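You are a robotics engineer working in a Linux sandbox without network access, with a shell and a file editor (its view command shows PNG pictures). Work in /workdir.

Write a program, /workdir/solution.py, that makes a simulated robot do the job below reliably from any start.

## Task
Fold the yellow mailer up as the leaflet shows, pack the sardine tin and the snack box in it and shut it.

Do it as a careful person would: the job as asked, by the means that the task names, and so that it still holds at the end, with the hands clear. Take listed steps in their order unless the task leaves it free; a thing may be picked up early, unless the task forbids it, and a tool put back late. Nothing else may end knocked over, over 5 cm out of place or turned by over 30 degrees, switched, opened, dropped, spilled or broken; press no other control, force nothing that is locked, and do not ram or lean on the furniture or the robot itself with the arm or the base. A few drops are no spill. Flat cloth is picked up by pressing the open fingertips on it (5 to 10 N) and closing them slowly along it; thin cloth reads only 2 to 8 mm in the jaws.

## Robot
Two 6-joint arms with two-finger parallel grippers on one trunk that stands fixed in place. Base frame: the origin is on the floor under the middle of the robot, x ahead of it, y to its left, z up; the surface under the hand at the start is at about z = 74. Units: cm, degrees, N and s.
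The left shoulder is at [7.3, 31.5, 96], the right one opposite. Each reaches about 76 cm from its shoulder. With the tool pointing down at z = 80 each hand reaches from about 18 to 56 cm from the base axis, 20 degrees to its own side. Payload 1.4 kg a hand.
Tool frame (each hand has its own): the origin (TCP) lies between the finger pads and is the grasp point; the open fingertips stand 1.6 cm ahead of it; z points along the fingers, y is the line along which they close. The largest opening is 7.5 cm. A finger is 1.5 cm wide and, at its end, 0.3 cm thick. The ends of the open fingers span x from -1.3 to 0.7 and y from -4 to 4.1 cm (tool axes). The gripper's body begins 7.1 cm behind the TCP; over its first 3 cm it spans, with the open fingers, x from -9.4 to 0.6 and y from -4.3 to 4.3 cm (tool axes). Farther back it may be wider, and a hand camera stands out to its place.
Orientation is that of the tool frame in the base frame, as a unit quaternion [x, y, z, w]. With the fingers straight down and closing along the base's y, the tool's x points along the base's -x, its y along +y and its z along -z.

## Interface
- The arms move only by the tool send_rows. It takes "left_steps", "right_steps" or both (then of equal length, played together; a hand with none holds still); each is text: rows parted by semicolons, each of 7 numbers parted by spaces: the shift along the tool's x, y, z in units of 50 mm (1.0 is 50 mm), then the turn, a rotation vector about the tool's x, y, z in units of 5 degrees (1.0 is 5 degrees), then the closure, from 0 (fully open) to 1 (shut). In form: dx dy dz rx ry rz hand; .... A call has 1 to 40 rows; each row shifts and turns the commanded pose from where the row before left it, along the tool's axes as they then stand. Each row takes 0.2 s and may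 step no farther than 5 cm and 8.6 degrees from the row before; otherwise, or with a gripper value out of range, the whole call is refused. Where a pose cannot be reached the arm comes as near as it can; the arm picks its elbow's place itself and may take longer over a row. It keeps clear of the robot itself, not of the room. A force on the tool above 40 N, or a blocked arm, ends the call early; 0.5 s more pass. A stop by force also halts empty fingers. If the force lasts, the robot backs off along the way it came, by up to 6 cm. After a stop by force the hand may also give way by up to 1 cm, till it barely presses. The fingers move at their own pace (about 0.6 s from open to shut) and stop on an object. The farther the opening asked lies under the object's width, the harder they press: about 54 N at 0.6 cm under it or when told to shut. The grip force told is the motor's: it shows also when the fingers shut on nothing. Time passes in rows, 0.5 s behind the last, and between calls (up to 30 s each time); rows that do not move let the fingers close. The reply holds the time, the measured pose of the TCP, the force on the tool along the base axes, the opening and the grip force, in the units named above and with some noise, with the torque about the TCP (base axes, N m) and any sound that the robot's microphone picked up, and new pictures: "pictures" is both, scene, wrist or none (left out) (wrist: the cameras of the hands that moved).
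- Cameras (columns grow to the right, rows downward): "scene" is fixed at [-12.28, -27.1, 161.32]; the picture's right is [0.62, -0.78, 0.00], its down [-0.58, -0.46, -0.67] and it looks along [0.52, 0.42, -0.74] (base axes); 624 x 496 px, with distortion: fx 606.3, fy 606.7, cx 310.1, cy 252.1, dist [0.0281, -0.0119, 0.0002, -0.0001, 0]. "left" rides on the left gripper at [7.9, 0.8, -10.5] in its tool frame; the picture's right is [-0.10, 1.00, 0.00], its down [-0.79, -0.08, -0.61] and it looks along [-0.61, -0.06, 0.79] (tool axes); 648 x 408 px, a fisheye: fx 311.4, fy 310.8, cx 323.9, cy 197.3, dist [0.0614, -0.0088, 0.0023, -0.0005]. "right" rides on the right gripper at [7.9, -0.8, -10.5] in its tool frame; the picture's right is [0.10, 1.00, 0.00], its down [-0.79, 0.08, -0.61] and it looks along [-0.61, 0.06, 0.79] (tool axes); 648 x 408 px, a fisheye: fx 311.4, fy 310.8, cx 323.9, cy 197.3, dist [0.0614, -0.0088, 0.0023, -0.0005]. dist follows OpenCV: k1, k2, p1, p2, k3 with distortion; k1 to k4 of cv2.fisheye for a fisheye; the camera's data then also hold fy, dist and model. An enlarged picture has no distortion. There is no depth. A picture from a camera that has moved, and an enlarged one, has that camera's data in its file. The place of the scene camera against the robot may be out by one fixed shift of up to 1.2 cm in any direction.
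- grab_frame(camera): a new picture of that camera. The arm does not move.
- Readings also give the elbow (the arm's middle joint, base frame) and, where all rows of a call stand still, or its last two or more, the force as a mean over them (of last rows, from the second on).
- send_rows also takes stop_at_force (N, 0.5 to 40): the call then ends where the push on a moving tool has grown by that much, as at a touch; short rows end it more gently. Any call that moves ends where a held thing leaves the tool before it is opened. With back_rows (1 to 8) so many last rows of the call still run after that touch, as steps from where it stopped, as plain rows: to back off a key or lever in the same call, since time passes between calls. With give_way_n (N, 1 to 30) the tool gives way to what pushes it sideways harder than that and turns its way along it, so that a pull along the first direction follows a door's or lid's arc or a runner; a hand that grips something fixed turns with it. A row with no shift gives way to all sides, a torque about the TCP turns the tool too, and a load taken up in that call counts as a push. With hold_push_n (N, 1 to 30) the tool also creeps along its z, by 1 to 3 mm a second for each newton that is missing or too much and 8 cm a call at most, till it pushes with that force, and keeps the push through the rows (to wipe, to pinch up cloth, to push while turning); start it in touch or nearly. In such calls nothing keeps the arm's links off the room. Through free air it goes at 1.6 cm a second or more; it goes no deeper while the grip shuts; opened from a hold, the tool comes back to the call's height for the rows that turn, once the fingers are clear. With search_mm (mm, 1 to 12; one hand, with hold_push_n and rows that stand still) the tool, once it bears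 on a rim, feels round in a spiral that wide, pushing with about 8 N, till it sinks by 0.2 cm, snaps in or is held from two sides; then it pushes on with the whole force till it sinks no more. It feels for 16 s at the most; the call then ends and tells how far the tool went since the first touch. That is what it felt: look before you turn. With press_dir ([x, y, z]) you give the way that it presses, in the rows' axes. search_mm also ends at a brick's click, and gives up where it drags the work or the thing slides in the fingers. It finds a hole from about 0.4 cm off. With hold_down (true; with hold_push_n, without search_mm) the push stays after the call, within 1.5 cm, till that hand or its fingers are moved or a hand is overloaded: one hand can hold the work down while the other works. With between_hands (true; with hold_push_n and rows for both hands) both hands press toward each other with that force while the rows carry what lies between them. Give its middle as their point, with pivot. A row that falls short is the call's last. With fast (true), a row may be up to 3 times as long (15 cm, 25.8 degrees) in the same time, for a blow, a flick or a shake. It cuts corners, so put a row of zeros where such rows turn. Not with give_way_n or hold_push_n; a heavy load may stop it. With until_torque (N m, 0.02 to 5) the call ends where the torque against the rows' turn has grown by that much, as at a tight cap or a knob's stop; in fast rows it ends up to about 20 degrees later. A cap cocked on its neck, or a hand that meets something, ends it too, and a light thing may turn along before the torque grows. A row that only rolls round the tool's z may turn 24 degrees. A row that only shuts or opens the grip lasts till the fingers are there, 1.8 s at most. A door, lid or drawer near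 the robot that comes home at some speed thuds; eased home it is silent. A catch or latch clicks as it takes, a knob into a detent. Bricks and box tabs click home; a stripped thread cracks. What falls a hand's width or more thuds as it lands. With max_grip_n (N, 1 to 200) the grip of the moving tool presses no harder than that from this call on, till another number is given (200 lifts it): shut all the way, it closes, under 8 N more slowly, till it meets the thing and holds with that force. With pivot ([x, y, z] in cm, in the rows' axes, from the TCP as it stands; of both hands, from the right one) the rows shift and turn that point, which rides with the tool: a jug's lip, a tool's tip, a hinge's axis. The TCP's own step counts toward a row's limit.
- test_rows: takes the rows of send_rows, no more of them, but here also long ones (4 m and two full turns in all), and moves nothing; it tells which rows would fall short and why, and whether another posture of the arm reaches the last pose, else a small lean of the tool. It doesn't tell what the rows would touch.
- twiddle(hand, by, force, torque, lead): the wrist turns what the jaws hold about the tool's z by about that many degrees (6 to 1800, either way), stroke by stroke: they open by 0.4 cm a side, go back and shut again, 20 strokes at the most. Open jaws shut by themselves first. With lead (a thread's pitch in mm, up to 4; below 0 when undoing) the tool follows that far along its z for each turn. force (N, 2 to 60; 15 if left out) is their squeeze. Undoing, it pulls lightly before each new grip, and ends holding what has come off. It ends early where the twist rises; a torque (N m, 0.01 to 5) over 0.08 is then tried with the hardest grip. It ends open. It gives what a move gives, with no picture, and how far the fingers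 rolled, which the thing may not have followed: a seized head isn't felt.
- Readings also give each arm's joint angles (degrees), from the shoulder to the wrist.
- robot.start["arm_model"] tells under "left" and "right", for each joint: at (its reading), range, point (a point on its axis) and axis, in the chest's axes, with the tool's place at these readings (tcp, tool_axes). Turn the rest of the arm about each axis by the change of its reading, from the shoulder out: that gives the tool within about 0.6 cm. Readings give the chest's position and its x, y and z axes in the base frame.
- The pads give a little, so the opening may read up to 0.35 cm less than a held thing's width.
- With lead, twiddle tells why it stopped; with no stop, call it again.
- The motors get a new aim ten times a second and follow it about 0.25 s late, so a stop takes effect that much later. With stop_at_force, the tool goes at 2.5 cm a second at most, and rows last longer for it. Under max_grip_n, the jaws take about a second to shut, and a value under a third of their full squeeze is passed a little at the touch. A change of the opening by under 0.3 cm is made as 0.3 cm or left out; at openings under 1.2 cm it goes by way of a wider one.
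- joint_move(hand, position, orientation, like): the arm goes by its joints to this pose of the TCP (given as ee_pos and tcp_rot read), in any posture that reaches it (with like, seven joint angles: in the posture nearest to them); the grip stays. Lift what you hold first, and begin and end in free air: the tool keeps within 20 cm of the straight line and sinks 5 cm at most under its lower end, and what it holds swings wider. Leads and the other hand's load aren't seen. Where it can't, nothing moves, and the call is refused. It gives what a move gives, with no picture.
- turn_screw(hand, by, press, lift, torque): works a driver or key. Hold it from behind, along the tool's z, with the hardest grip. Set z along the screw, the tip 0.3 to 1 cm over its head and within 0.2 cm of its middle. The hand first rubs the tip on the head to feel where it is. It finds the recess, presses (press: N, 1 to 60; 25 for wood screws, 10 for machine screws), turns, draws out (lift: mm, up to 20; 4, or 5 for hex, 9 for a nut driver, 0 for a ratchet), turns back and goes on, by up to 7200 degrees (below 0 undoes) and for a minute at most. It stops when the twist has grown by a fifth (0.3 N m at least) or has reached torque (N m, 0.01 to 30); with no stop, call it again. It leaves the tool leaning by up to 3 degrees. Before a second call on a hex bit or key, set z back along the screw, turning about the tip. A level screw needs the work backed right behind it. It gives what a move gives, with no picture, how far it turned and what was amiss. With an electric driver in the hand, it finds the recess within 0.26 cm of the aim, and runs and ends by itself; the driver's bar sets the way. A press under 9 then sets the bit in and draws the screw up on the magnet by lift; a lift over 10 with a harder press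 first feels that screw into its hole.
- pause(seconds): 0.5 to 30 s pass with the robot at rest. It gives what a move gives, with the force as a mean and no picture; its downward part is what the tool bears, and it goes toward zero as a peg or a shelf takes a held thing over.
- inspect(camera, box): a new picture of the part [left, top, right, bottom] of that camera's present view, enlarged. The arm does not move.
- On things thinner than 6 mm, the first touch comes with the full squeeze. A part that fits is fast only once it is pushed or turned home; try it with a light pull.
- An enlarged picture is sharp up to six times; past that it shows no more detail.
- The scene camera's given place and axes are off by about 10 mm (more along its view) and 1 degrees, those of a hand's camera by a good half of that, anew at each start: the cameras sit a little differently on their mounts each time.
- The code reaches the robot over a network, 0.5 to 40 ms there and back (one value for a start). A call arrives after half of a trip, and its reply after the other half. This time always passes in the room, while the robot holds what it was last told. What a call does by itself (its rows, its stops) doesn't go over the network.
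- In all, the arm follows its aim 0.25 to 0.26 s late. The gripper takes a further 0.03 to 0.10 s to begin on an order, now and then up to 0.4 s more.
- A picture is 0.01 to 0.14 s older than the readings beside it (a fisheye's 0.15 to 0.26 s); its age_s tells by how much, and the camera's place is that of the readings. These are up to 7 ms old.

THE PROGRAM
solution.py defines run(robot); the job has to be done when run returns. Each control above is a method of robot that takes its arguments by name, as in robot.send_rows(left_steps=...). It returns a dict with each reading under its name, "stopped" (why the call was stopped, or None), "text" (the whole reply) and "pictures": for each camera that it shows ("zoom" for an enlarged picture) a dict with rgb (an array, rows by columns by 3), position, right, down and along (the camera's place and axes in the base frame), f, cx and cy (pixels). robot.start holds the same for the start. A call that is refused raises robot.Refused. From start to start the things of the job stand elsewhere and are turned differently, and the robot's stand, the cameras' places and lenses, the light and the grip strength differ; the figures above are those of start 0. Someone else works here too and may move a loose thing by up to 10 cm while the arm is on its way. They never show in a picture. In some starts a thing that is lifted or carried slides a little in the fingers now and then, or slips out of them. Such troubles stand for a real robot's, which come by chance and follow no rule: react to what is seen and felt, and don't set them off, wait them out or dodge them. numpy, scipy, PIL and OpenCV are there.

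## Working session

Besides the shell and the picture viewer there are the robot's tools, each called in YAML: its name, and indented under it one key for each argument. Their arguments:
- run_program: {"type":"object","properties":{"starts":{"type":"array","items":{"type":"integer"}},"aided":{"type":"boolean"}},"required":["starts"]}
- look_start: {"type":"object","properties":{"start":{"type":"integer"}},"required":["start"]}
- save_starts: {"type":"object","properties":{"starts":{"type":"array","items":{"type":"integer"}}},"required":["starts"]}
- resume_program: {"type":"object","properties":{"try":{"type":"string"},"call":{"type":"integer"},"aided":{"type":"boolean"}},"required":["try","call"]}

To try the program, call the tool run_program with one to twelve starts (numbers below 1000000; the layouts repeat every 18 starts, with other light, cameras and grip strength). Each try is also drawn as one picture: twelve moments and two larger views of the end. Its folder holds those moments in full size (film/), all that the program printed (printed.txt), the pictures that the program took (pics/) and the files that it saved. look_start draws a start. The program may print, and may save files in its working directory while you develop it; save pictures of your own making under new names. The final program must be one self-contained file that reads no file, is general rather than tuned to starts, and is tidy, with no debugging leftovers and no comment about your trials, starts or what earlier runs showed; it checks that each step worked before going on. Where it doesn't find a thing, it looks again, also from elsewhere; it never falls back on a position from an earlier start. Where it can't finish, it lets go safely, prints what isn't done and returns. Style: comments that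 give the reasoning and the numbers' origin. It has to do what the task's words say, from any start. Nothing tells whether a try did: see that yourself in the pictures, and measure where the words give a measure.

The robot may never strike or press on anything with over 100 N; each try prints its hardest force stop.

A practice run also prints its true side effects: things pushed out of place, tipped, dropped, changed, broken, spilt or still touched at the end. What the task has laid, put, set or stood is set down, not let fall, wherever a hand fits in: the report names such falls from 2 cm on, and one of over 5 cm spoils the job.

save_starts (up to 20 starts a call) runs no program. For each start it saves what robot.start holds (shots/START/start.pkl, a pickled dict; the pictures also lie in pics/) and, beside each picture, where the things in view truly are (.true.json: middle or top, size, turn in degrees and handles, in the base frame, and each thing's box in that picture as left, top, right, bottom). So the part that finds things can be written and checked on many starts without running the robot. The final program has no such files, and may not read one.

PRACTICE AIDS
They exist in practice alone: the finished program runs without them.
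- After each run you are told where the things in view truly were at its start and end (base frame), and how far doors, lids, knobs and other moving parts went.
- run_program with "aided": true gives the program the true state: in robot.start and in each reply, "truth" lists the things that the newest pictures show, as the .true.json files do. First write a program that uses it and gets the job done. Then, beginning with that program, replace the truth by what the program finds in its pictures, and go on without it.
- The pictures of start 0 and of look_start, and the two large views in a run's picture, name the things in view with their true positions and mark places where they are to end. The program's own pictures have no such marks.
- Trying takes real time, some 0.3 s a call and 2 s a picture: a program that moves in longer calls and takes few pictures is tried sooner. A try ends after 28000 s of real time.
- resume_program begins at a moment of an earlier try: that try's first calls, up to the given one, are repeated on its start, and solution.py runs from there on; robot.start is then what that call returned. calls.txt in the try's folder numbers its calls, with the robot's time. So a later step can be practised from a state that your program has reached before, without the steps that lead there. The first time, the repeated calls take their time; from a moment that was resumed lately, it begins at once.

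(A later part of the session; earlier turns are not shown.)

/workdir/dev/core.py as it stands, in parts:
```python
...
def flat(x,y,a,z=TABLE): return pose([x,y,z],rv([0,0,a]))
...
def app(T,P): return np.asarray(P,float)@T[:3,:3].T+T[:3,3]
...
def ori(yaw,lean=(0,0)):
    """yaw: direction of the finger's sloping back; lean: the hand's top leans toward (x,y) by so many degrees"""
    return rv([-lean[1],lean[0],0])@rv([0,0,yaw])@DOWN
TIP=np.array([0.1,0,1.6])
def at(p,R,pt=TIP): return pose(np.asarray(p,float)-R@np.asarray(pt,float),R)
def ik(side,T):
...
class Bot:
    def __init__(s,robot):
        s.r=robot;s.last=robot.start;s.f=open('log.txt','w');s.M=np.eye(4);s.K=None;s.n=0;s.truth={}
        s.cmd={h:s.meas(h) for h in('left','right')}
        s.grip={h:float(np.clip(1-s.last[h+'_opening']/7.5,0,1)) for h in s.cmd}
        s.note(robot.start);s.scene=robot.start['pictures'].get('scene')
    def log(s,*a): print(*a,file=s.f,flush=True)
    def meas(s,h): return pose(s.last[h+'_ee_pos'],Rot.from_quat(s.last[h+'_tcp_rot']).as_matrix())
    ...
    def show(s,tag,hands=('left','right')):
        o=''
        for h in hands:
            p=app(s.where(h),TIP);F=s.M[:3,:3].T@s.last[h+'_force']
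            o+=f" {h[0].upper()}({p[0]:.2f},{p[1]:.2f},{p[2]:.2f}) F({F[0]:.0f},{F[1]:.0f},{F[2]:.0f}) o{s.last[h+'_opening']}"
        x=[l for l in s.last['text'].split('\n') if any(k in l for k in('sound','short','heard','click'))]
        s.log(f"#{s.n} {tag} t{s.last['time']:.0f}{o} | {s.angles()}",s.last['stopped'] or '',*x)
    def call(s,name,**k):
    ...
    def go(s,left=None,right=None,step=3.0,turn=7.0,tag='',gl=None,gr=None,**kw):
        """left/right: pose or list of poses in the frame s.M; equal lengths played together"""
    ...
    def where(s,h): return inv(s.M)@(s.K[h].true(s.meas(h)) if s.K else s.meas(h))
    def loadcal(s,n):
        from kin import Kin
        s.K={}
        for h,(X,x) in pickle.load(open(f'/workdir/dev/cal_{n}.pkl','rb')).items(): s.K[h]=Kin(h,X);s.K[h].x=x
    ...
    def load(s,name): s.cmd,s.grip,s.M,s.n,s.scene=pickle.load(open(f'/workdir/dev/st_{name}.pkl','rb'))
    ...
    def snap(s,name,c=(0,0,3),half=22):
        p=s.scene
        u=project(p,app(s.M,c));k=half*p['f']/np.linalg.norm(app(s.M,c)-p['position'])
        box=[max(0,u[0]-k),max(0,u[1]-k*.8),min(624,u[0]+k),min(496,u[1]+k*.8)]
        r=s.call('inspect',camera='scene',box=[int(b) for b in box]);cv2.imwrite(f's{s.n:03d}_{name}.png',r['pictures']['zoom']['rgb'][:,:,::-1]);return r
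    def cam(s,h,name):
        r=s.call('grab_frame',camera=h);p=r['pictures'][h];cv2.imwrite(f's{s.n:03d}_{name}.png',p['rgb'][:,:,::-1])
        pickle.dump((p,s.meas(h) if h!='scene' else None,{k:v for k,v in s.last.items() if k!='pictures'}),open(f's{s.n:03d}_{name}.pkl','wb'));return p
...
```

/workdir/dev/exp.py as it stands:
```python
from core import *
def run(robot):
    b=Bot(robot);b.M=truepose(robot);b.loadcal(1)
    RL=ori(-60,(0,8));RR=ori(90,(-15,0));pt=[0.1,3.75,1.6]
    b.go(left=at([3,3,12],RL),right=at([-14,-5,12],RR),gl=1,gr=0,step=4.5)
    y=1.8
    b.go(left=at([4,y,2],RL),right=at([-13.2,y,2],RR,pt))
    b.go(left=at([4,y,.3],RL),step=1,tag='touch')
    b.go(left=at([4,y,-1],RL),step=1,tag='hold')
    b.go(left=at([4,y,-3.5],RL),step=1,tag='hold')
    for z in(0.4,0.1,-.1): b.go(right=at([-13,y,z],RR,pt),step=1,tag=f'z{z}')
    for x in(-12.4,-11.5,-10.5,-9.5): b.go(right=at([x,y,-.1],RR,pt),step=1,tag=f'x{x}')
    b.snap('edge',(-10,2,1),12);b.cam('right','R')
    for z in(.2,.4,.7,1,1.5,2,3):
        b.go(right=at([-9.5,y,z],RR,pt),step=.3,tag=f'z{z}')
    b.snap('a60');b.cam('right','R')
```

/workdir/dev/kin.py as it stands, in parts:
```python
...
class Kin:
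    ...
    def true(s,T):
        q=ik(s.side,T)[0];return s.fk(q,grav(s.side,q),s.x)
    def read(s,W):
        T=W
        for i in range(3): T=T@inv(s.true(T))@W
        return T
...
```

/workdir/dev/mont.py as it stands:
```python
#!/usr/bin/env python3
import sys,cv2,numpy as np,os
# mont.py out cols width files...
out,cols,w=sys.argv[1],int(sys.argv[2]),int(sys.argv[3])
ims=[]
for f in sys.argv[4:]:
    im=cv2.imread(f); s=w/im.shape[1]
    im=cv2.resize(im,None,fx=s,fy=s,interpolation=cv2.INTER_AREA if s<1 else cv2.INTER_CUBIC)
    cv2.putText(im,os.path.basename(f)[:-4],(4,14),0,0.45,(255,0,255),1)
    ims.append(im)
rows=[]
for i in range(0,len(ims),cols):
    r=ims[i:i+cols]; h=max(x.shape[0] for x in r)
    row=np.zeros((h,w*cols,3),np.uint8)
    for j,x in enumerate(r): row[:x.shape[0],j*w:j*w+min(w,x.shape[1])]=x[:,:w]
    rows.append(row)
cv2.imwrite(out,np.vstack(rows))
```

```bash
cd /workdir; cat dev/vis.py dev/kin.py dev/lib0.py dev/last.sh; ls runs
```

```text
import numpy as np, cv2
from scipy.ndimage import map_coordinates
from scipy.optimize import least_squares
from scipy.spatial.transform import Rotation as Rot
from lib0 import project
HALF=[(-11.31,0),(-11.45,.55),(-11.85,.95),(-12.4,1.1),(-12.4,10.05),(-12.19,10.05),(-11.96,13.25),(-10.6,15.71),(-6.85,15.71),(-6.47,15.35),(-6.47,10.05),
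(-6.3,10.9),(-6.3,16.66),(-5.87,16.7),(-5.85,17.3),(-5.55,23.37),(-4.5,23.37),(-2,23.37),(2,23.37),(4.5,23.37),(5.59,23.37),(5.89,17.3),(5.87,16.7),(6.3,16.66),(6.3,10.9),
(6.47,10.05),(6.47,15.35),(6.85,15.71),(10.66,15.71),(12.04,13.25),(12.25,10.05),(12.44,10.05),(12.44,9.25),(12.7,9.25),(12.9,10.15),(13.29,11.03),(13.99,11.91),(15.04,12.86),(16.49,13.85),(17.8,14.59),(21.88,14.59),(23.74,9.28),(24.45,9.26),(24.45,8.76),(28.0,8.75),(28.75,8.57),(29.49,8.09),(29.93,7.4),(30.12,6.65),(30.12,0)]
def samples(half=HALF,d=0.6):
    P=[];N=[];I=[]
    for i,(a,b) in enumerate(zip(half,half[1:])):
        a=np.array(a);b=np.array(b);L=np.linalg.norm(b-a)
        if L<0.55: continue
        n=np.array([-(b-a)[1],(b-a)[0]])/L
        for t in np.linspace(0,1,max(1,int(L/d))+2)[1:-1]:
            p=a+t*(b-a)
            if 6<abs(p[0])<6.6 and 10<p[1]<15.9: continue
            if p[1]>23.4 and 1.8<abs(p[0])<4.7: continue
            for s in(1,-1): P.append([p[0],s*p[1],.3]);N.append([n[0],s*n[1],0]);I.append(i)
    return np.array(P),np.array(N),np.array(I)
def campose(p):
    T=np.eye(4);T[:3,:3]=Rot.from_matrix(np.array([p['right'],p['down'],p['along']]).T).as_matrix();T[:3,3]=p['position'];return T
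def withpose(p,T): return dict(p,position=T[:3,3],right=T[:3,0],down=T[:3,1],along=T[:3,2])
def twist(x):
    T=np.eye(4);T[:3,:3]=Rot.from_rotvec(x[3:]).as_matrix();T[:3,3]=x[:3];return T
def edges(pic,C,P,N,reach):
    p=withpose(pic,C);rgb=pic['rgb'].astype(np.float32);Y=cv2.GaussianBlur(rgb[...,0]-rgb[...,2],(0,0),0.7)
    u=project(p,P);n=project(p,P+0.05*N)-u;tg=project(p,P+0.05*np.cross(N,[0,0,1]))-u
    m=np.c_[-tg[:,1],tg[:,0]];m*=np.sign((m*n).sum(1))[:,None];n=m/np.linalg.norm(m,axis=1)[:,None]
    s=np.arange(-reach-4,reach+4.01,.5);q=u[:,None]+s[None,:,None]*n[:,None]
    v=map_coordinates(Y,[q[...,1],q[...,0]],order=1,cval=np.nan);G=map_coordinates(rgb[...,1],[q[...,1],q[...,0]],order=1,cval=0)
    g=np.nan_to_num(v[:,6:-10]-v[:,10:-6],nan=-1);g=g*(G[:,16:]>0.42*G[:,:-16])*(v[:,:-16]>50)*(v[:,16:]<0.3*v[:,:-16])
    k=np.clip(g.argmax(1),1,g.shape[1]-2);i=np.arange(len(P));a,b,c=g[i,k-1],g[i,k],g[i,k+1]
    ok=(b>22)&(a>0)&(c>0)&(b>=a)&(b>=c)&((P-C[:3,3])@C[:3,2]>0)
    t=s[8:-8][k]+0.25*(a-c)/np.where(ok,a-2*b+c-1e-6,1)
    return u+t[:,None]*n,n,ok
def fitcam(pic,C,reaches=(30,15,6,3),S=samples()):
    P,N,_=S
    for reach in reaches:
        e,n,ok=edges(pic,C,P,N,reach)
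        f=lambda x:np.r_[((project(withpose(pic,C@twist(x)),P[ok])-e[ok])*n[ok]).sum(1),x*[.3,.3,.3,5,5,5]]
        o=least_squares(f,np.zeros(6),loss='cauchy',f_scale=max(.5,reach/6));C=C@twist(o.x)
    r=o.fun[:-6]
    return C,int(ok.sum()),float(np.median(np.abs(r))),(e,n,ok,r)
from core import *
from vis import *
SAG=np.array([0,.09,.08,.83,1.5,.7])
def chain(side,q):
    T=pose([6,30 if side=='left' else -30,96]);ax=[]
    for off,a,ang in(([0,0,0],2,q[0]),([2,0,0],1,q[1]),([0,0,26.4],1,q[2]-13.76),([0,0,25.22],1,q[3]+13.76),([0,0,7.4],0,-q[4]),([0,0,0],2,q[5])):
        c,s=np.cos(np.radians(ang)),np.sin(np.radians(ang));S=np.eye(4);i,j=(a+1)%3,(a+2)%3;S[i,i]=S[j,j]=c;S[j,i]=s;S[i,j]=-s;S[:3,3]=off
        T=T@S;ax.append((T[:3,3],T[:3,a]*(-1 if a==0 else 1)))
    return T@pose([4.44,0,16.64]),ax
def grav(side,q):
    T,ax=chain(side,q);ms=[(1,(ax[1][0]+ax[2][0])/2,1.2),(2,(ax[2][0]+ax[3][0])/2,.9),(3,(ax[3][0]+ax[4][0])/2,.45),(5,app(T,[-4,0,-11]),.8)]
    return np.array([sum(m*((c-o)[1]*a[0]-(c-o)[0]*a[1]) for k,c,m in ms if k>=j) for j,(o,a) in enumerate(ax)])*-.098
def tw(x): return pose(x[:3],rv(x[3:]))
def untw(T): return np.r_[T[:3,3],Rot.from_matrix(T[:3,:3]).as_rotvec(degrees=True)]
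PRIOR0=np.r_[np.zeros(6),np.zeros(6),[0,0,0,0,-1.4,0],SAG]
PRIORS=np.r_[[1.5]*6,[.5]*3,[.9]*3,[.5]*3,[.7]*3,[1e-3,.03,.04,.15,.3,.3]]
class Kin:
    def __init__(s,side,X): s.side=side;s.X=X;s.x=PRIOR0.copy();s.B=pose([6,30 if side=='left' else -30,92])
    def fk(s,q,g,x): return s.B@tw(x[12:18])@inv(s.B)@chain(s.side,q+x[:6]+x[18:]*(g-[0,11,6,0,0,0]))[0]
    def true(s,T):
        q=ik(s.side,T)[0];return s.fk(q,grav(s.side,q),s.x)
    def read(s,W):
        T=W
        for i in range(3): T=T@inv(s.true(T))@W
        return T
    def mount(s,x=None): return s.X@tw((s.x if x is None else x)[6:12])
    def cam(s,T): return s.true(T)@s.mount()
def fingertips(pics,X,opening):
    g=np.percentile([p['rgb'][...,1] for p in pics],75,axis=0).astype(np.float32);out=[]
    for sg in(1,-1):
        P=np.array([.65,sg*(opening/2+.1),1.55]);u=project(withpose(pics[0],X),P).round().astype(int)
        w=cv2.resize(g[u[1]-32:u[1]+40,u[0]-34:u[0]+34],None,fx=6,fy=6,interpolation=cv2.INTER_LINEAR)
        lo,hi=np.percentile(w[-40:],15),np.median(w[:60]);n,L=cv2.connectedComponents((w<(lo+hi)/2).astype(np.uint8))
        m=L==np.bincount(L[-1][L[-1]>0]).argmax();y=np.where(m.any(1))[0][0];x=np.where(m[y:y+12])[1].mean()
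        out.append((P,np.array([u[0]-34+(x+.5)/6-.5,u[1]-32+y/6-.5])))
    return out
def calibrate(K,obs,tips,pic,Ms,fixM=False):
    """obs: (hand, read pose, camera pose in the blank frame, set)"""
    H=list(K);pre=[]
    for h,T,C,k in obs: q=ik(h,T)[0];pre.append((q,grav(h,q)))
    def res(z):
        xs={h:z[24*i:24*i+24] for i,h in enumerate(H)};m=z[24*len(H):].reshape(-1,3);r=[]
        MM=[M@flat(*a,0) for M,a in zip(Ms,m)];mt={h:K[h].mount(xs[h]) for h in H}
        for (h,T,C,k),(q,g) in zip(obs,pre):
            d=untw(inv(K[h].fk(q,g,xs[h]))@MM[k]@C@inv(mt[h]));r.append(d/[.06,.06,.06,.15,.15,.15])
        for h in H:
            r.append((xs[h]-PRIOR0)/PRIORS)
            for P,u in tips.get(h,[]): r.append((project(withpose(pic[h],mt[h]),P)-u)/.4)
        r.append(m.ravel()*(1000 if fixM else .1))
        return np.concatenate(r)
    o=least_squares(res,np.r_[np.concatenate([K[h].x for h in H]),np.zeros(3*len(Ms))],loss='soft_l1',f_scale=3,max_nfev=12)
    for i,h in enumerate(H): K[h].x=o.x[24*i:24*i+24]
    return [M@flat(*a,0) for M,a in zip(Ms,o.x[24*len(H):].reshape(-1,3))],o.fun
if __name__=='__main__':
    import sys,glob,time
    np.set_printoptions(suppress=True,linewidth=200,precision=2)
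    for d in sys.argv[1:]:
        D=pickle.load(open(d+'/fit.pkl','rb'));M=np.load(d+'/M.npy');K={};tips={};pic={}
        for h in('left','right'):
            L=[pickle.load(open(f,'rb')) for f in sorted(glob.glob(d+f'/s*_{h[0]}.pkl'))]
            X=inv(L[0][1])@campose(L[0][0]);K[h]=Kin(h,X);tips[h]=fingertips([l[0] for l in L[::2]],X,L[0][2][h+'_opening']);pic[h]=L[0][0]
        obs=[(h,T,inv(M)@C,0) for h,T,C0,C,n,e,_ in D if n>70 and e<.3]
        t=time.time();_,f=calibrate(K,obs,tips,pic,[M],True);r=f[:6*len(obs)].reshape(-1,6);print(time.time()-t,r.std(0))
        for h in K: print(h,K[h].x)
        print(f[6*len(obs):][24:28],f[6*len(obs):][52:56])
        pickle.dump({h:(K[h].X,K[h].x) for h in K},open('/workdir/dev/cal_'+d.split('start')[1]+'.pkl','wb'))
import numpy as np, cv2
def project(pic, P):
    P=np.asarray(P,float); d=P-pic['position']
    x,y,z=d@np.asarray(pic['right']),d@np.asarray(pic['down']),d@np.asarray(pic['along'])
    k=pic.get('dist'); fy=pic.get('fy',pic['f'])
    if pic.get('model')=='fisheye':
        r=np.hypot(x,y)+1e-9; t=np.arctan2(r,z); t2=t*t
        s=t*(1+t2*(k[0]+t2*(k[1]+t2*(k[2]+t2*k[3]))))/r
        a,b=x*s,y*s
    else:
        a,b=x/z,y/z
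        if k is not None:
            r2=a*a+b*b; s=1+r2*(k[0]+r2*(k[1]+r2*k[4]))
            a,b=a*s+2*k[2]*a*b+k[3]*(r2+2*a*a),b*s+k[2]*(r2+2*b*b)+2*k[3]*a*b
    return np.stack([pic['f']*a+pic['cx'],fy*b+pic['cy']],-1)
#!/bin/bash
# last.sh [cols width]: log + montage of last run
rm -f /tmp/v.png; d=$(ls -d /workdir/runs/* | tail -1); echo $d; cat $d/log.txt; cd $d; ls s[0-9]*.png >/dev/null 2>&1 && /workdir/dev/mont.py /tmp/v.png ${1:-3} ${2:-500} s[0-9]*.png
002_start0
003_start9
004_start15
005_start15
006_start15
007_start1
007_start15
008_start9
009_start2
010_start17
011_start9
012_start1
012_start15
013_start1
```

View /workdir/start0/pics/000_scene.png

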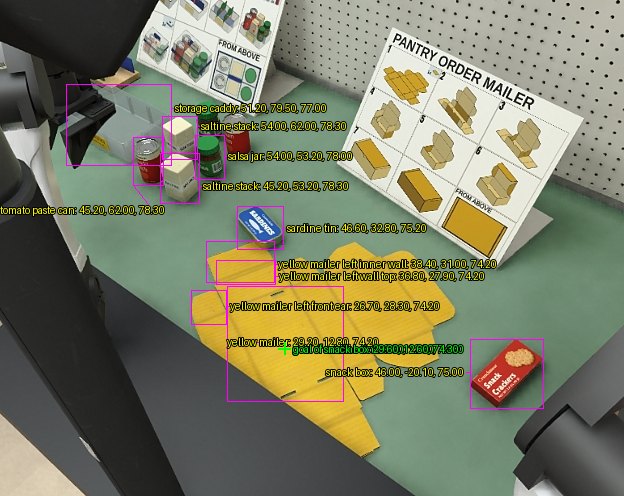

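```bash
cd /workdir; sed -i 's/b.loadcal(1)/b.loadcal(15)/' dev/exp.py; cat runs/013_start1/log.txt; python3 -c "
import json
for t in json.load(open('shots/15/pics/000_scene.true.json')) if True else []: print(t)
" 2>&1 | head -50; ls shots/15 shots/15/pics
```

```text
#1  t3 L(2.77,3.26,12.34) F(-6,5,-1) o0.0 R(-13.40,-7.38,12.84) F(1,1,-0) o7.5 |  M=[32.8, -5.6, 74.1],-6,t0  right hand out of reach, approached as far as the arm can: row 13 (row 13: the arm would meet the robot's body; short by 2.4 cm and 5.0 degrees)
#2  t4 L(3.17,2.87,10.31) F(1,0,-0) o0.0 R(-13.43,-7.37,12.84) F(0,0,-1) o7.5 |  M=[32.8, -5.6, 74.1],-6,t0  right hand out of reach, approached as far as the arm can: row 1 (row 1: the arm would meet the robot's body; short by 3.0 cm and 1.0 degrees)
#3 touch t5 L(3.32,2.88,8.65) F(0,-0,1) o0.0 |  M=[32.8, -5.6, 74.1],-6,t0 
#4 hold t6 L(3.30,2.77,7.48) F(0,0,0) o0.0 |  M=[32.8, -5.6, 74.1],-6,t0 
#5 hold t7 L(3.31,2.85,4.89) F(1,-1,1) o0.0 |  M=[32.8, -5.6, 74.1],-6,t0 
#6 z0.4 t8 R(-13.43,-7.37,12.84) F(-0,0,0) o7.5 |  M=[32.8, -5.6, 74.1],-6,t0  right hand out of reach, approached as far as the arm can: row 1 (row 1: the arm would meet the robot's body; short by 1.0 cm and 0.0 degrees)
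#7 z0.1 t9 R(-13.43,-7.36,12.84) F(1,-0,0) o7.5 |  M=[32.8, -5.6, 74.1],-6,t0  right hand out of reach, approached as far as the arm can: row 1 (row 1: the arm would meet the robot's body; short by 1.1 cm and 0.0 degrees)
#8 z-0.1 t9 R(-13.43,-7.36,12.84) F(-0,-1,0) o7.5 |  M=[32.8, -5.6, 74.1],-6,t0  right hand out of reach, approached as far as the arm can: row 1 (row 1: the arm would meet the robot's body; short by 0.9 cm and 0.0 degrees)
#9 x-12.4 t10 R(-13.43,-7.36,12.84) F(-1,-1,0) o7.5 |  M=[32.8, -5.6, 74.1],-6,t0  right hand out of reach, approached as far as the arm can: row 1 (row 1: the arm would meet the robot's body; short by 0.9 cm and 0.0 degrees)
#10 x-11.5 t11 R(-13.43,-7.36,12.84) F(-0,-0,0) o7.5 |  M=[32.8, -5.6, 74.1],-6,t0  right hand out of reach, approached as far as the arm can: row 1 (row 1: the arm would meet the robot's body; short by 0.9 cm and 0.0 degrees)
#11 x-10.5 t12 R(-13.42,-7.36,12.84) F(0,-0,0) o7.5 |  M=[32.8, -5.6, 74.1],-6,t0  right hand out of reach, approached as far as the arm can: row 1 (row 1: the arm would meet the robot's body; short by 1.0 cm and 0.0 degrees)
#12 x-9.5 t12 R(-13.42,-7.36,12.84) F(-0,-0,0) o7.5 |  M=[32.8, -5.6, 74.1],-6,t0  right hand out of reach, approached as far as the arm can: row 1 (row 1: the arm would meet the robot's body; short by 1.0 cm and 0.0 degrees)
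#16 z0.2 t14 R(-13.42,-7.35,12.84) F(-1,-0,-0) o7.5 |  M=[32.8, -5.6, 74.1],-6,t0  right hand out of reach, approached as far as the arm can: row 3 (row 3: the arm would meet the robot's body; short by 0.3 cm and 0.0 degrees)
#18 z0.4 t17 R(-13.42,-7.35,12.84) F(0,-1,-1) o7.5 |  M=[32.8, -5.6, 74.1],-6,t0  right hand out of reach, approached as far as the arm can: row 2 (row 2: the arm would meet the robot's body; short by 0.4 cm and 0.0 degrees)
#20 z0.7 t18 R(-13.42,-7.35,12.84) F(0,-0,0) o7.5 |  M=[32.8, -5.6, 74.1],-6,t0  right hand out of reach, approached as far as the arm can: row 2 (row 2: the arm would meet the robot's body; short by 0.4 cm and 0.0 degrees)
#22 z1 t20 R(-13.42,-7.35,12.85) F(-0,-1,-0) o7.5 |  M=[32.8, -5.6, 74.1],-6,t0  right hand out of reach, approached as far as the arm can: row 2 (row 2: the arm would meet the robot's body; short by 0.3 cm and 0.0 degrees)
#24 z1.5 t22 R(-13.42,-7.34,12.85) F(-1,0,-0) o7.5 |  M=[32.8, -5.6, 74.1],-6,t0  right hand out of reach, approached as far as the arm can: row 2 (row 2: the arm would meet the robot's body; short by 0.3 cm and 0.0 degrees)
#26 z2 t24 R(-13.42,-7.34,12.85) F(-1,0,0) o7.5 |  M=[32.8, -5.6, 74.1],-6,t0  right hand out of reach, approached as far as the arm can: row 2 (row 2: the arm would meet the robot's body; short by 0.4 cm and 0.0 degrees)
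#28 z3 t26 R(-13.42,-7.34,12.85) F(0,0,-1) o7.5 |  M=[32.8, -5.6, 74.1],-6,t0  right hand out of reach, approached as far as the arm can: row 3 (row 3: the arm would meet the robot's body; short by 0.3 cm and 0.0 degrees)
time_s
things
shots/15:
pics
start.pkl

shots/15/pics:
000_left.json
000_left.png
000_left.true.json
000_right.json
000_right.png
000_right.true.json
000_scene.json
000_scene.png
000_scene.true.json
```

run_program:
  starts: [15]
  aided: true

```text
start 15: the program ran to its end; ended at 20 s after 23 calls; force stops 0; side effects: mailer is still touched; mailer front is still touched; picture: runs/014_start15/film.png
truly, at the start (base frame, cm): yellow mailer middle [41.2, 0.2, 74.1], turned -81.0 degrees; sardine tin middle [54.1, 31.5, 75.0], turned -29.0 degrees; yellow mailer inside top [41.6, 0.2, 74.3], turned -81.0 degrees; snack box middle [59.5, -28.3, 75.0], turned 142.0 degrees; saltine stack middle [50.2, 48.2, 78.3], turned -83.0 degrees; tomato paste can middle [50.2, 57.0, 78.3], turned -83.0 degrees; saltine stack middle [59.0, 57.0, 78.3], turned -97.0 degrees; salsa jar middle [59.0, 48.2, 78.0], turned -97.0 degrees; drying sachet pack middle [54.2, -51.0, 79.2], turned -83.0 degrees; storage caddy middle [56.2, 74.5, 77.0], turned -90.0 degrees; yellow mailer left inner wall middle [38.1, 20.4, 74.1], turned to 0.0 degrees (shut 90.0, open 0.0); tomato paste can middle [67.8, 48.2, 78.3], turned -97.0 degrees; salsa jar middle [67.8, 57.0, 78.0], turned -83.0 degrees; yellow mailer right inner wall middle [44.4, -20.0, 74.1], turned to 0.0 degrees (shut 90.0, open 0.0); yellow mailer left wall top middle [38.6, 17.0, 74.1], turned to 0.0 degrees (shut 90.0, open 0.0); yellow mailer right front ear middle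 [34.1, -13.8, 74.1], turned to -0.0 degrees (shut 90.0, open 0.0)
truly, at the end (base frame, cm): yellow mailer middle [41.5, 0.1, 74.2], turned -81.0 degrees; sardine tin middle [54.1, 31.5, 75.0], turned -29.0 degrees; yellow mailer inside top [41.9, 0.1, 74.3], turned -81.0 degrees; snack box middle [59.5, -28.3, 75.0], turned 142.0 degrees; yellow mailer front wall middle [32.4, -1.4, 74.4], turned to 4.5 degrees (shut 90.0, open 0.0); yellow mailer back wall middle [50.7, 1.6, 74.2], turned to 0.0 degrees (shut 90.0, open 0.0); yellow mailer left front ear middle [30.5, 11.2, 74.4], turned to 0.0 degrees (shut 90.0, open 0.0); yellow mailer left back ear middle [48.6, 14.1, 74.2], turned to 0.0 degrees (shut 90.0, open 0.0); yellow mailer left outer wall middle [39.4, 13.4, 74.2], turned to 0.0 degrees (shut 90.0, open 0.0); yellow mailer lid middle [59.8, 3.0, 74.2], turned to -0.0 degrees (shut 90.0, open 0.0); yellow mailer right front ear middle [34.5, -14.0, 74.4], turned to 0.0 degrees (shut 90.0, open 0.0); yellow mailer left wall top middle [38.8, 16.8, 74.2], turned to -0.0 degrees (shut 90.0, open 0.0); yellow mailer right back ear middle [52.6, -11.0, 74.2], turned to 0.0 degrees (shut 90.0, open 0.0); yellow mailer right outer wall middle [43.7, -13.3, 74.2], turned to 0.0 degrees (shut 90.0, open 0.0); yellow mailer left lid wing middle [58.0, 14.4, 74.2], turned to 0.0 degrees (shut 90.0, open 0.0); yellow mailer left inner wall middle [38.3, 20.2, 74.2], turned to -0.0 degrees (shut 90.0, open 0.0)
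truly, parts that move: yellow mailer left inner wall turns from 90 (shut) to 0 (open) degrees: 0 at the start, 0 to 0 on the way, -0 at the end; yellow mailer right inner wall turns from 90 (shut) to 0 (open) degrees: 0 at the start, 0 to 0 on the way, 0 at the end; yellow mailer left wall top turns from 90 (shut) to 0 (open) degrees: 0 at the start, 0 to 0 on the way, -0 at the end; yellow mailer right front ear turns from 90 (shut) to 0 (open) degrees: -0 at the start, -0 to -0 on the way, 0 at the end; yellow mailer front wall turns from 90 (shut) to 0 (open) degrees: 0 at the start, 0 to 4.5 on the way, 4.5 at the end; yellow mailer back wall turns from 90 (shut) to 0 (open) degrees: -0 at the start, -0 to -0 on the way, 0 at the end; yellow mailer left outer wall turns from 90 (shut) to 0 (open) degrees: 0 at the start, 0 to 0 on the way, 0 at the end; yellow mailer left back ear turns from 90 (shut) to 0 (open) degrees: 0 at the start, 0 to 0 on the way, 0 at the end
```

```bash
cd /workdir; dev/last.sh 2 700; python3 -c "
import json
d=json.load(open('shots/15/pics/000_scene.true.json'))
for t in d['things']: print(t)
" 2>&1 | head -50
```

```text
/workdir/runs/014_start15
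#1  t4 L(3.06,2.91,12.24) F(-7,8,-1) o0.0 R(-14.14,-5.05,11.99) F(-2,-4,1) o7.5 |  M=[41.2, 0.2, 74.1],9,t0 
#2  t5 L(4.00,1.89,2.21) F(1,-1,1) o0.0 R(-9.74,1.81,3.01) F(-4,-4,2) o7.5 |  M=[41.2, 0.2, 74.1],9,t0 
#3 touch t6 L(4.09,1.75,0.64) F(1,-1,-0) o0.0 |  M=[41.2, 0.2, 74.1],9,t0 
#4 hold t7 L(4.14,1.78,0.45) F(0,-0,5) o0.0 |  M=[41.2, 0.2, 74.1],9,t0 
#5 hold t8 L(4.08,1.75,0.23) F(-6,7,14) o0.0 |  M=[41.2, 0.2, 74.1],9,t0 
#6 z0.4 t9 R(-9.42,1.93,1.45) F(-1,1,1) o7.5 |  M=[41.2, 0.2, 74.1],9,t0 
#7 z0.1 t10 R(-9.41,1.87,1.16) F(2,2,-1) o7.5 |  M=[41.2, 0.2, 74.1],9,t0 
#8 z-0.1 t10 R(-9.47,1.89,1.10) F(-2,-3,3) o7.5 |  M=[41.2, 0.2, 74.1],9,t0 
#9 x-12.4 t11 R(-9.31,1.82,1.03) F(-5,-2,4) o7.5 |  M=[41.3, 0.2, 74.1],9,t0 
#10 x-11.5 t12 R(-8.67,1.79,0.96) F(-5,-4,3) o7.5 |  M=[41.3, 0.2, 74.1],9,t0 
#11 x-10.5 t13 R(-8.50,1.76,0.91) F(-6,-2,3) o7.5 |  M=[41.3, 0.2, 74.1],9,t0 
#12 x-9.5 t14 R(-8.41,1.73,0.76) F(-6,-1,4) o7.5 |  M=[41.3, 0.2, 74.1],9,t0 
#15 z0.2 t15 R(-8.31,1.67,0.79) F(-5,-0,2) o7.5 |  M=[41.4, 0.1, 74.1],9,t0 
#16 z0.4 t15 R(-8.28,1.63,0.80) F(-5,-0,-0) o7.5 |  M=[41.4, 0.1, 74.1],9,t0 
#17 z0.7 t16 R(-8.21,1.57,0.88) F(-3,1,-2) o7.5 |  M=[41.5, 0.1, 74.1],9,t0 
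#18 z1 t17 R(-8.19,1.57,0.96) F(-3,0,-1) o7.5 | FW=1 M=[41.5, 0.1, 74.1],9,t0 
#19 z1.5 t18 R(-8.14,1.53,1.19) F(0,4,-2) o7.5 | FW=3 M=[41.5, 0.1, 74.2],9,t0 
#20 z2 t19 R(-8.16,1.51,1.40) F(-2,1,-3) o7.5 | FW=4 M=[41.5, 0.1, 74.1],9,t0 
#21 z3 t20 R(-8.15,1.49,1.40) F(-4,0,-2) o7.5 | FW=4 M=[41.5, 0.1, 74.2],9,t0 
{'name': 'yellow mailer', 'centre': [41.2, 0.2, 74.1], 'size': [20.6, 12.3, 0.3], 'yaw': -81.0, 'tilt': 0, 'foot_top_z': [74.0, 74.3], 'box': [214, 259, 318, 372]}
{'name': 'sardine tin', 'centre': [54.1, 31.5, 75.0], 'size': [10.4, 5.6, 2.0], 'yaw': -29.0, 'tilt': 0, 'foot_top_z': [74.0, 76.0], 'box': [265, 161, 314, 191]}
{'name': 'yellow mailer inside', 'top': [41.6, 0.2, 74.3], 'size': [16.2, 9.6], 'yaw': -81.0}
{'name': 'snack box', 'centre': [59.5, -28.3, 75.0], 'size': [11.5, 5.2, 2.0], 'yaw': 142.0, 'tilt': 0, 'foot_top_z': [74.0, 76.0], 'box': [375, 402, 454, 464]}
{'name': 'saltine stack', 'centre': [50.2, 48.2, 78.3], 'size': [4.9, 4.9, 8.6], 'yaw': -83.0, 'tilt': 0, 'foot_top_z': [74.0, 82.6], 'box': [240, 94, 269, 139]}
{'name': 'tomato paste can', 'centre': [50.2, 57.0, 78.3], 'size': [5.2, 5.2, 8.6], 'yaw': -83.0, 'tilt': 0, 'foot_top_z': [74.0, 82.6], 'box': [233, 70, 258, 113]}
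{'name': 'saltine stack', 'centre': [59.0, 57.0, 78.3], 'size': [4.9, 4.9, 8.6], 'yaw': -97.0, 'tilt': 0, 'foot_top_z': [74.0, 82.6], 'box': [271, 65, 294, 108]}
{'name': 'salsa jar', 'centre': [59.0, 48.2, 78.0], 'size': [5.2, 5.2, 8.0], 'yaw': -97.0, 'tilt': 0, 'foot_top_z': [74.0, 82.0], 'box': [280, 91, 303, 131]}
{'name': 'drying sachet pack', 'centre': [54.2, -51.0, 79.2], 'size': [4.6, 2.2, 10.4], 'yaw': -83.0, 'tilt': 0, 'foot_top_z': [74.0, 84.4]}
{'name': 'storage caddy', 'centre': [56.2, 74.5, 77.0], 'size': [20.4, 13.7, 6.0], 'yaw': -90.0, 'tilt': 0, 'foot_top_z': [74.0, 80.0], 'box': [221, 14, 291, 85]}
{'name': 'yellow mailer left inner wall', 'centre': [38.1, 20.4, 74.1], 'handles': [[37.7, 22.7, 74.1]], 'moves': 'turns', 'axis': [0.99, 0.15, 0.0], 'pivot': [38.6, 17.3, 74.1], 'now': 0.0, 'shut_open': [90.0, 0.0], 'box': [196, 213, 259, 252]}
{'name': 'tomato paste can', 'centre': [67.8, 48.2, 78.3], 'size': [5.2, 5.2, 8.6], 'yaw': -97.0, 'tilt': 0, 'foot_top_z': [74.0, 82.6], 'box': [317, 82, 341, 125]}
{'name': 'salsa jar', 'centre': [67.8, 57.0, 78.0], 'size': [5.2, 5.2, 8.0], 'yaw': -83.0, 'tilt': 0, 'foot_top_z': [74.0, 82.0], 'box': [307, 61, 329, 100]}
{'name': 'yellow mailer right inner wall', 'centre': [44.4, -20.0, 74.1], 'handles': [[44.7, -22.3, 74.1]], 'moves': 'turns', 'axis': [-0.99, -0.15, 0.0], 'pivot': [43.9, -16.9, 74.1], 'now': 0.0, 'shut_open': [90.0, 0.0], 'box': [270, 380, 348, 440]}
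{'name': 'yellow mailer left wall top', 'centre': [38.6, 17.0, 74.1], 'moves': 'turns', 'axis': [0.99, 0.15, 0.0], 'pivot': [38.7, 16.6, 74.1], 'now': 0.0, 'shut_open': [90.0, 0.0], 'box': [204, 234, 261, 255]}
{'name': 'yellow mailer right front ear', 'centre': [34.1, -13.8, 74.1], 'handles': [[34.9, -15.9, 74.1]], 'moves': 'turns', 'axis': [-0.99, -0.15, 0.0], 'pivot': [33.5, -11.1, 74.1], 'now': -0.0, 'shut_open': [90.0, 0.0], 'box': [219, 371, 262, 410]}
```

View /tmp/v.png

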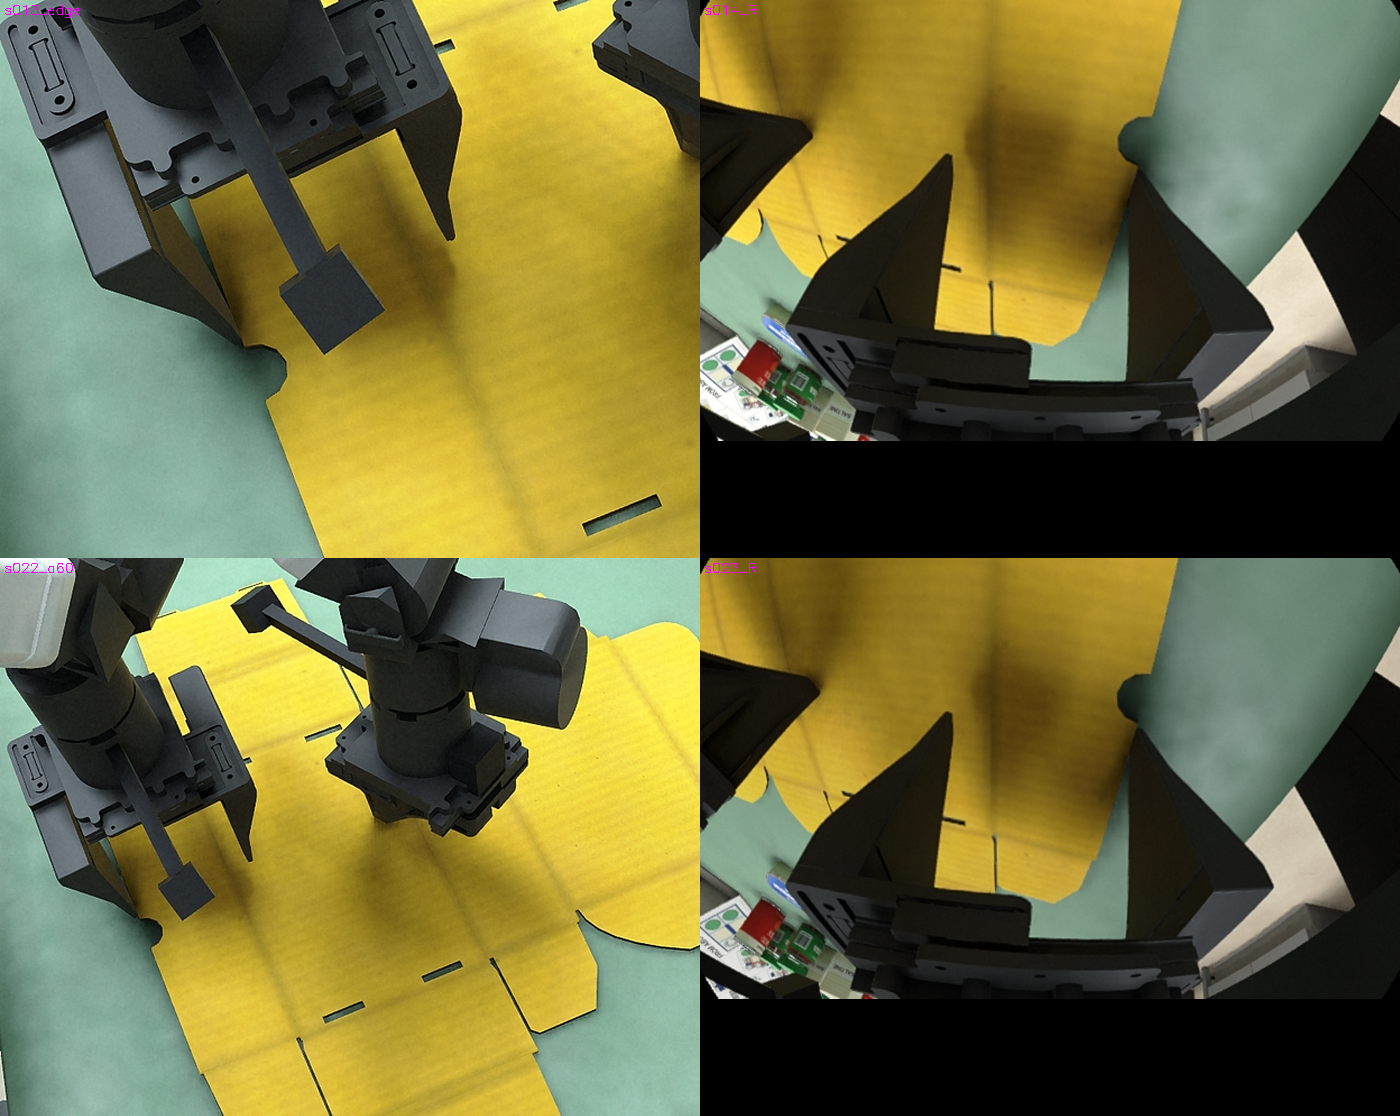

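```bash
cd /workdir/runs/014_start15; ls; cut -c1-400 calls.txt | tail -8; python3 -c "
import pickle
for f in ['s014_R.pkl','s023_R.pkl']:
    p,T,l=pickle.load(open(f,'rb'));print(l['text'][:1500])
"
```

```text
calls.txt
film
film.png
log.txt
pics
printed.txt
s013_edge.png
s014_R.pkl
s014_R.png
s022_a60.png
s023_R.pkl
s023_R.png
solution.py
16 15.4 s send_rows
17 16.3 s send_rows
18 17.2 s send_rows
19 18.1 s send_rows
20 19.0 s send_rows
21 20.4 s send_rows
22 20.4 s inspect
23 20.4 s grab_frame
time: 13.7
left_ee_pos: [44.89, 1.8, 76.03]
left_tcp_rot: [0.423, 0.902, -0.059, 0.062]
left_force: [-3.7, 3.1, 12.7]
left_moment: [0.13, 0.15, -0.01]
left_opening: 0.0
left_grasp_force: 42.0
left_joint angles: [35.4, 60.7, 0.0, 62.6, 48.4, 84.7, -14.5]
left_elbow: [26.4, 15.49, 108.91]
right_ee_pos: [31.38, 1.26, 76.35]
right_tcp_rot: [0.738, -0.669, 0.031, -0.081]
right_force: [-5.7, -1.4, 3.6]
right_moment: [-0.02, 0.15, -0.02]
right_opening: 7.5
right_grasp_force: 0.3
right_joint angles: [56.9, 42.2, 0.0, 98.7, 30.4, 95.0, -39.1]
right_elbow: [16.81, -13.5, 115.6]
right joints allow a turn about the tool's z of: [40.0, -70.0]
chest position: [-0.03, -0.01, 95.99]
chest axes: [[1.0, 0.0, 0.0003], [0.0, 1.0, 0.0], [-0.0003, 0.0, 1.0]]
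time: 20.4
left_ee_pos: [45.14, 1.68, 76.05]
left_tcp_rot: [0.423, 0.902, -0.058, 0.067]
left_force: [-2.7, 1.8, 12.5]
left_moment: [0.14, 0.14, -0.01]
left_opening: 0.0
left_grasp_force: 42.1
left_joint angles: [35.4, 60.8, 0.0, 62.5, 47.9, 84.8, -14.5]
left_elbow: [26.4, 15.49, 108.91]
right_ee_pos: [31.7, 1.06, 76.99]
right_tcp_rot: [0.737, -0.67, 0.032, -0.079]
right_force: [-3.9, -0.2, -1.8]
right_moment: [0.11, 0.04, -0.01]
right_opening: 7.5
right_grasp_force: 0.1
right_joint angles: [56.4, 41.6, 0.0, 98.0, 32.0, 95.0, -39.4]
right_elbow: [16.79, -13.69, 115.7]
right joints allow a turn about the tool's z of: [0.0, -70.0]
chest position: [-0.02, -0.01, 95.99]
chest axes: [[1.0, 0.0, 0.0003], [0.0, 1.0, 0.0], [-0.0003, 0.0, 1.0]]
```

```bash
cd /workdir; python3 - <<'E'
s=open('dev/core.py').read()
s=s.replace("s.K=None;s.n=0;","s.K=None;s.pt={'left':TIP,'right':TIP};s.dq=False;s.n=0;")
s=s.replace("p=app(s.where(h),TIP);F=","p=app(s.where(h),s.pt[h]);F=")
s=s.replace("""        x=[l for l in s.last['text']""","""            if s.dq: o+=' dq'+str((ik(h,s.cmd[h])[0]-ik(h,s.meas(h))[0]).round(1))
        x=[l for l in s.last['text']""")
open('dev/core.py','w').write(s)
E
cat > dev/exp.py <<'E'
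from core import *
def run(robot):
    b=Bot(robot);b.M=flat(*np.load('/workdir/dev/true_pose.npy')[15]*[1,1,180/np.pi]);b.loadcal(15)
    RL=ori(-60,(0,8));RR=ori(90,(-15,0));pt=[0.1,3.75,1.6];y=1.8;b.pt['right']=pt;b.dq=True
    b.cmd['left']=b.K['left'].read(b.M@at([4,y,-3.5],RL));b.cmd['right']=b.K['right'].read(b.M@at([-9.5,y,3],RR,pt))
    b.show('start')
    for z in(3.5,4,4.5,5,5.5):
        b.go(right=at([-9.5,y,z],RR,pt),step=.3,tag=f'z{z}')
    b.snap('a',(-10,2,1),12);b.cam('right','R')
E
```

```text
(no output)
```

resume_program:
  try: "014_start15"
  call: 21
  aided: true

```text
start 15: the program ran to its end; ended at 25 s after 5 calls; force stops 0; side effects: mailer is still touched; picture: runs/015_start15/film.png
truly, at the start (base frame, cm): yellow mailer middle [41.2, 0.2, 74.1], turned -81.0 degrees; sardine tin middle [54.1, 31.5, 75.0], turned -29.0 degrees; yellow mailer inside top [41.6, 0.2, 74.3], turned -81.0 degrees; snack box middle [59.5, -28.3, 75.0], turned 142.0 degrees; saltine stack middle [50.2, 48.2, 78.3], turned -83.0 degrees; tomato paste can middle [50.2, 57.0, 78.3], turned -83.0 degrees; saltine stack middle [59.0, 57.0, 78.3], turned -97.0 degrees; salsa jar middle [59.0, 48.2, 78.0], turned -97.0 degrees; drying sachet pack middle [54.2, -51.0, 79.2], turned -83.0 degrees; storage caddy middle [56.2, 74.5, 77.0], turned -90.0 degrees; yellow mailer left inner wall middle [38.1, 20.4, 74.1], turned to 0.0 degrees (shut 90.0, open 0.0); tomato paste can middle [67.8, 48.2, 78.3], turned -97.0 degrees; salsa jar middle [67.8, 57.0, 78.0], turned -83.0 degrees; yellow mailer right inner wall middle [44.4, -20.0, 74.1], turned to 0.0 degrees (shut 90.0, open 0.0); yellow mailer left wall top middle [38.6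, 17.0, 74.1], turned to 0.0 degrees (shut 90.0, open 0.0); yellow mailer right front ear middle [34.1, -13.8, 74.1], turned to -0.0 degrees (shut 90.0, open 0.0)
truly, at the end (base frame, cm): yellow mailer middle [41.6, 0.1, 74.2], turned -81.0 degrees; sardine tin middle [54.1, 31.5, 75.0], turned -29.0 degrees; yellow mailer inside top [42.0, 0.1, 74.3], turned -81.0 degrees; snack box middle [59.5, -28.3, 75.0], turned 142.0 degrees; yellow mailer front wall middle [32.4, -1.4, 74.4], turned to 4.5 degrees (shut 90.0, open 0.0); yellow mailer back wall middle [50.8, 1.6, 74.2], turned to 0.0 degrees (shut 90.0, open 0.0); yellow mailer left front ear middle [30.5, 11.2, 74.4], turned to 0.0 degrees (shut 90.0, open 0.0); yellow mailer left back ear middle [48.6, 14.1, 74.2], turned to 0.0 degrees (shut 90.0, open 0.0); yellow mailer left outer wall middle [39.4, 13.4, 74.2], turned to 0.0 degrees (shut 90.0, open 0.0); yellow mailer lid middle [59.8, 3.0, 74.2], turned to -0.0 degrees (shut 90.0, open 0.0); yellow mailer right front ear middle [34.6, -14.0, 74.4], turned to 0.0 degrees (shut 90.0, open 0.0); yellow mailer left wall top middle [38.8, 16.8, 74.2], turned to -0.0 degrees (shut 90.0, open 0.0); yellow mailer right back ear middle [52.7, -11.0, 74.2], turned to 0.0 degrees (shut 90.0, open 0.0); yellow mailer right outer wall middle [43.7, -13.3, 74.2], turned to 0.0 degrees (shut 90.0, open 0.0); yellow mailer left lid wing middle [58.0, 14.4, 74.2], turned to 0.0 degrees (shut 90.0, open 0.0); yellow mailer left inner wall middle [38.3, 20.2, 74.2], turned to -0.0 degrees (shut 90.0, open 0.0)
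truly, parts that move: yellow mailer left inner wall turns from 90 (shut) to 0 (open) degrees: 0 at the start, 0 to 0 on the way, -0 at the end; yellow mailer right inner wall turns from 90 (shut) to 0 (open) degrees: 0 at the start, 0 to 0 on the way, 0 at the end; yellow mailer left wall top turns from 90 (shut) to 0 (open) degrees: 0 at the start, 0 to 0 on the way, -0 at the end; yellow mailer right front ear turns from 90 (shut) to 0 (open) degrees: -0 at the start, -0 to -0 on the way, 0 at the end; yellow mailer front wall turns from 90 (shut) to 0 (open) degrees: 0 at the start, 0 to 4.5 on the way, 4.5 at the end; yellow mailer back wall turns from 90 (shut) to 0 (open) degrees: -0 at the start, -0 to -0 on the way, 0 at the end; yellow mailer left outer wall turns from 90 (shut) to 0 (open) degrees: 0 at the start, 0 to 0 on the way, 0 at the end; yellow mailer left back ear turns from 90 (shut) to 0 (open) degrees: 0 at the start, 0 to 0 on the way, 0 at the end
```

```bash
cd /workdir; dev/last.sh 2 700
```

```text
/workdir/runs/015_start15
#0 start t20 L(4.34,1.59,0.27) F(-1,2,13) o0.0 dq[-0.1  4.   1.4 -4.6 -0.1  0. ] R(-11.84,1.49,0.75) F(-3,1,-1) o7.5 dq[-0.8 -2.6 -1.4 -0.1 -3.  -1.3] | FW=4 M=[41.5, 0.1, 74.2],9,t0 
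#1 z3.5 t22 R(-11.84,1.49,0.76) F(-3,1,-3) o7.5 dq[-0.8 -3.1 -1.7  0.8 -3.  -1.3] | FW=4 M=[41.6, 0.1, 74.2],9,t0 
#2 z4 t22 R(-11.83,1.49,0.76) F(-2,-0,-1) o7.5 dq[-0.8 -3.7 -2.   1.7 -3.  -1.3] | FW=4 M=[41.6, 0.1, 74.2],9,t0 
#3 z4.5 t23 R(-11.83,1.49,0.77) F(-3,1,-2) o7.5 dq[-0.8 -4.2 -2.4  2.5 -3.  -1.3] | FW=4 M=[41.6, 0.1, 74.2],9,t0 
#4 z5 t24 R(-11.83,1.49,0.77) F(-3,0,-1) o7.5 dq[-0.8 -4.8 -2.8  3.5 -3.  -1.3] | FW=4 M=[41.6, 0.1, 74.2],9,t0 
#5 z5.5 t25 R(-11.82,1.48,0.77) F(-3,1,-3) o7.5 dq[-0.8 -5.3 -3.2  4.4 -3.  -1.3] | FW=4 M=[41.6, 0.1, 74.2],9,t0 
Traceback (most recent call last):
  File "solution.py", line 5, in run
    try: exp.run(robot)
         ~~~~~~~^^^^^^^
  File "/workdir/dev/exp.py", line 9, in run
    b.snap('a',(-10,2,1),12);b.cam('right','R')
    ~~~~~~^^^^^^^^^^^^^^^^^^
  File "/workdir/dev/core.py", line 93, in snap
    u=project(p,app(s.M,c));k=half*p['f']/np.linalg.norm(app(s.M,c)-p['position'])
  File "/workdir/dev/lib0.py", line 3, in project
    P=np.asarray(P,float); d=P-pic['position']
                               ~~~^^^^^^^^^^^^
TypeError: 'NoneType' object is not subscriptable
```

```bash
cd /workdir; python3 - <<'E'
s=open('dev/core.py').read()
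s=s.replace("""x=[l for l in s.last['text'].split('\\n') if any(k in l for k in('sound','short','heard','click'))]""","""x=[l for l in s.last['text'].split('\\n') if not l.startswith(('time','left_','right_','chest','left joints','right joints'))]""")
open('dev/core.py','w').write(s)
E
cat > dev/exp.py <<'E'
from core import *
def run(robot):
    b=Bot(robot);b.M=flat(*np.load('/workdir/dev/true_pose.npy')[15]*[1,1,180/np.pi]);b.loadcal(15)
    b.scene=pickle.load(open('/workdir/shots/15/start.pkl','rb'))['pictures']['scene']
    RL=ori(-60,(0,8));RR=ori(90,(-15,0));pt=[0.1,3.75,1.6];y=1.8;b.pt['right']=pt;b.dq=True
    b.cmd['left']=b.K['left'].read(b.M@at([4,y,-3.5],RL));b.cmd['right']=b.K['right'].read(b.M@at([-9.5,y,3],RR,pt))
    b.show('start')
    for z in(4,5):
        b.go(right=at([-9.5,y,z],RR,pt),step=.3,tag=f'z{z}')
    b.log(b.last['text'],{k:v for k,v in b.last.items() if k not in('text','truth','pictures')})
    b.go(right=at([-12,y,5],RR,pt),step=.3,tag=f'back')
    b.snap('a',(-10,2,1),12);b.cam('right','R')
E
```

```text
(no output)
```

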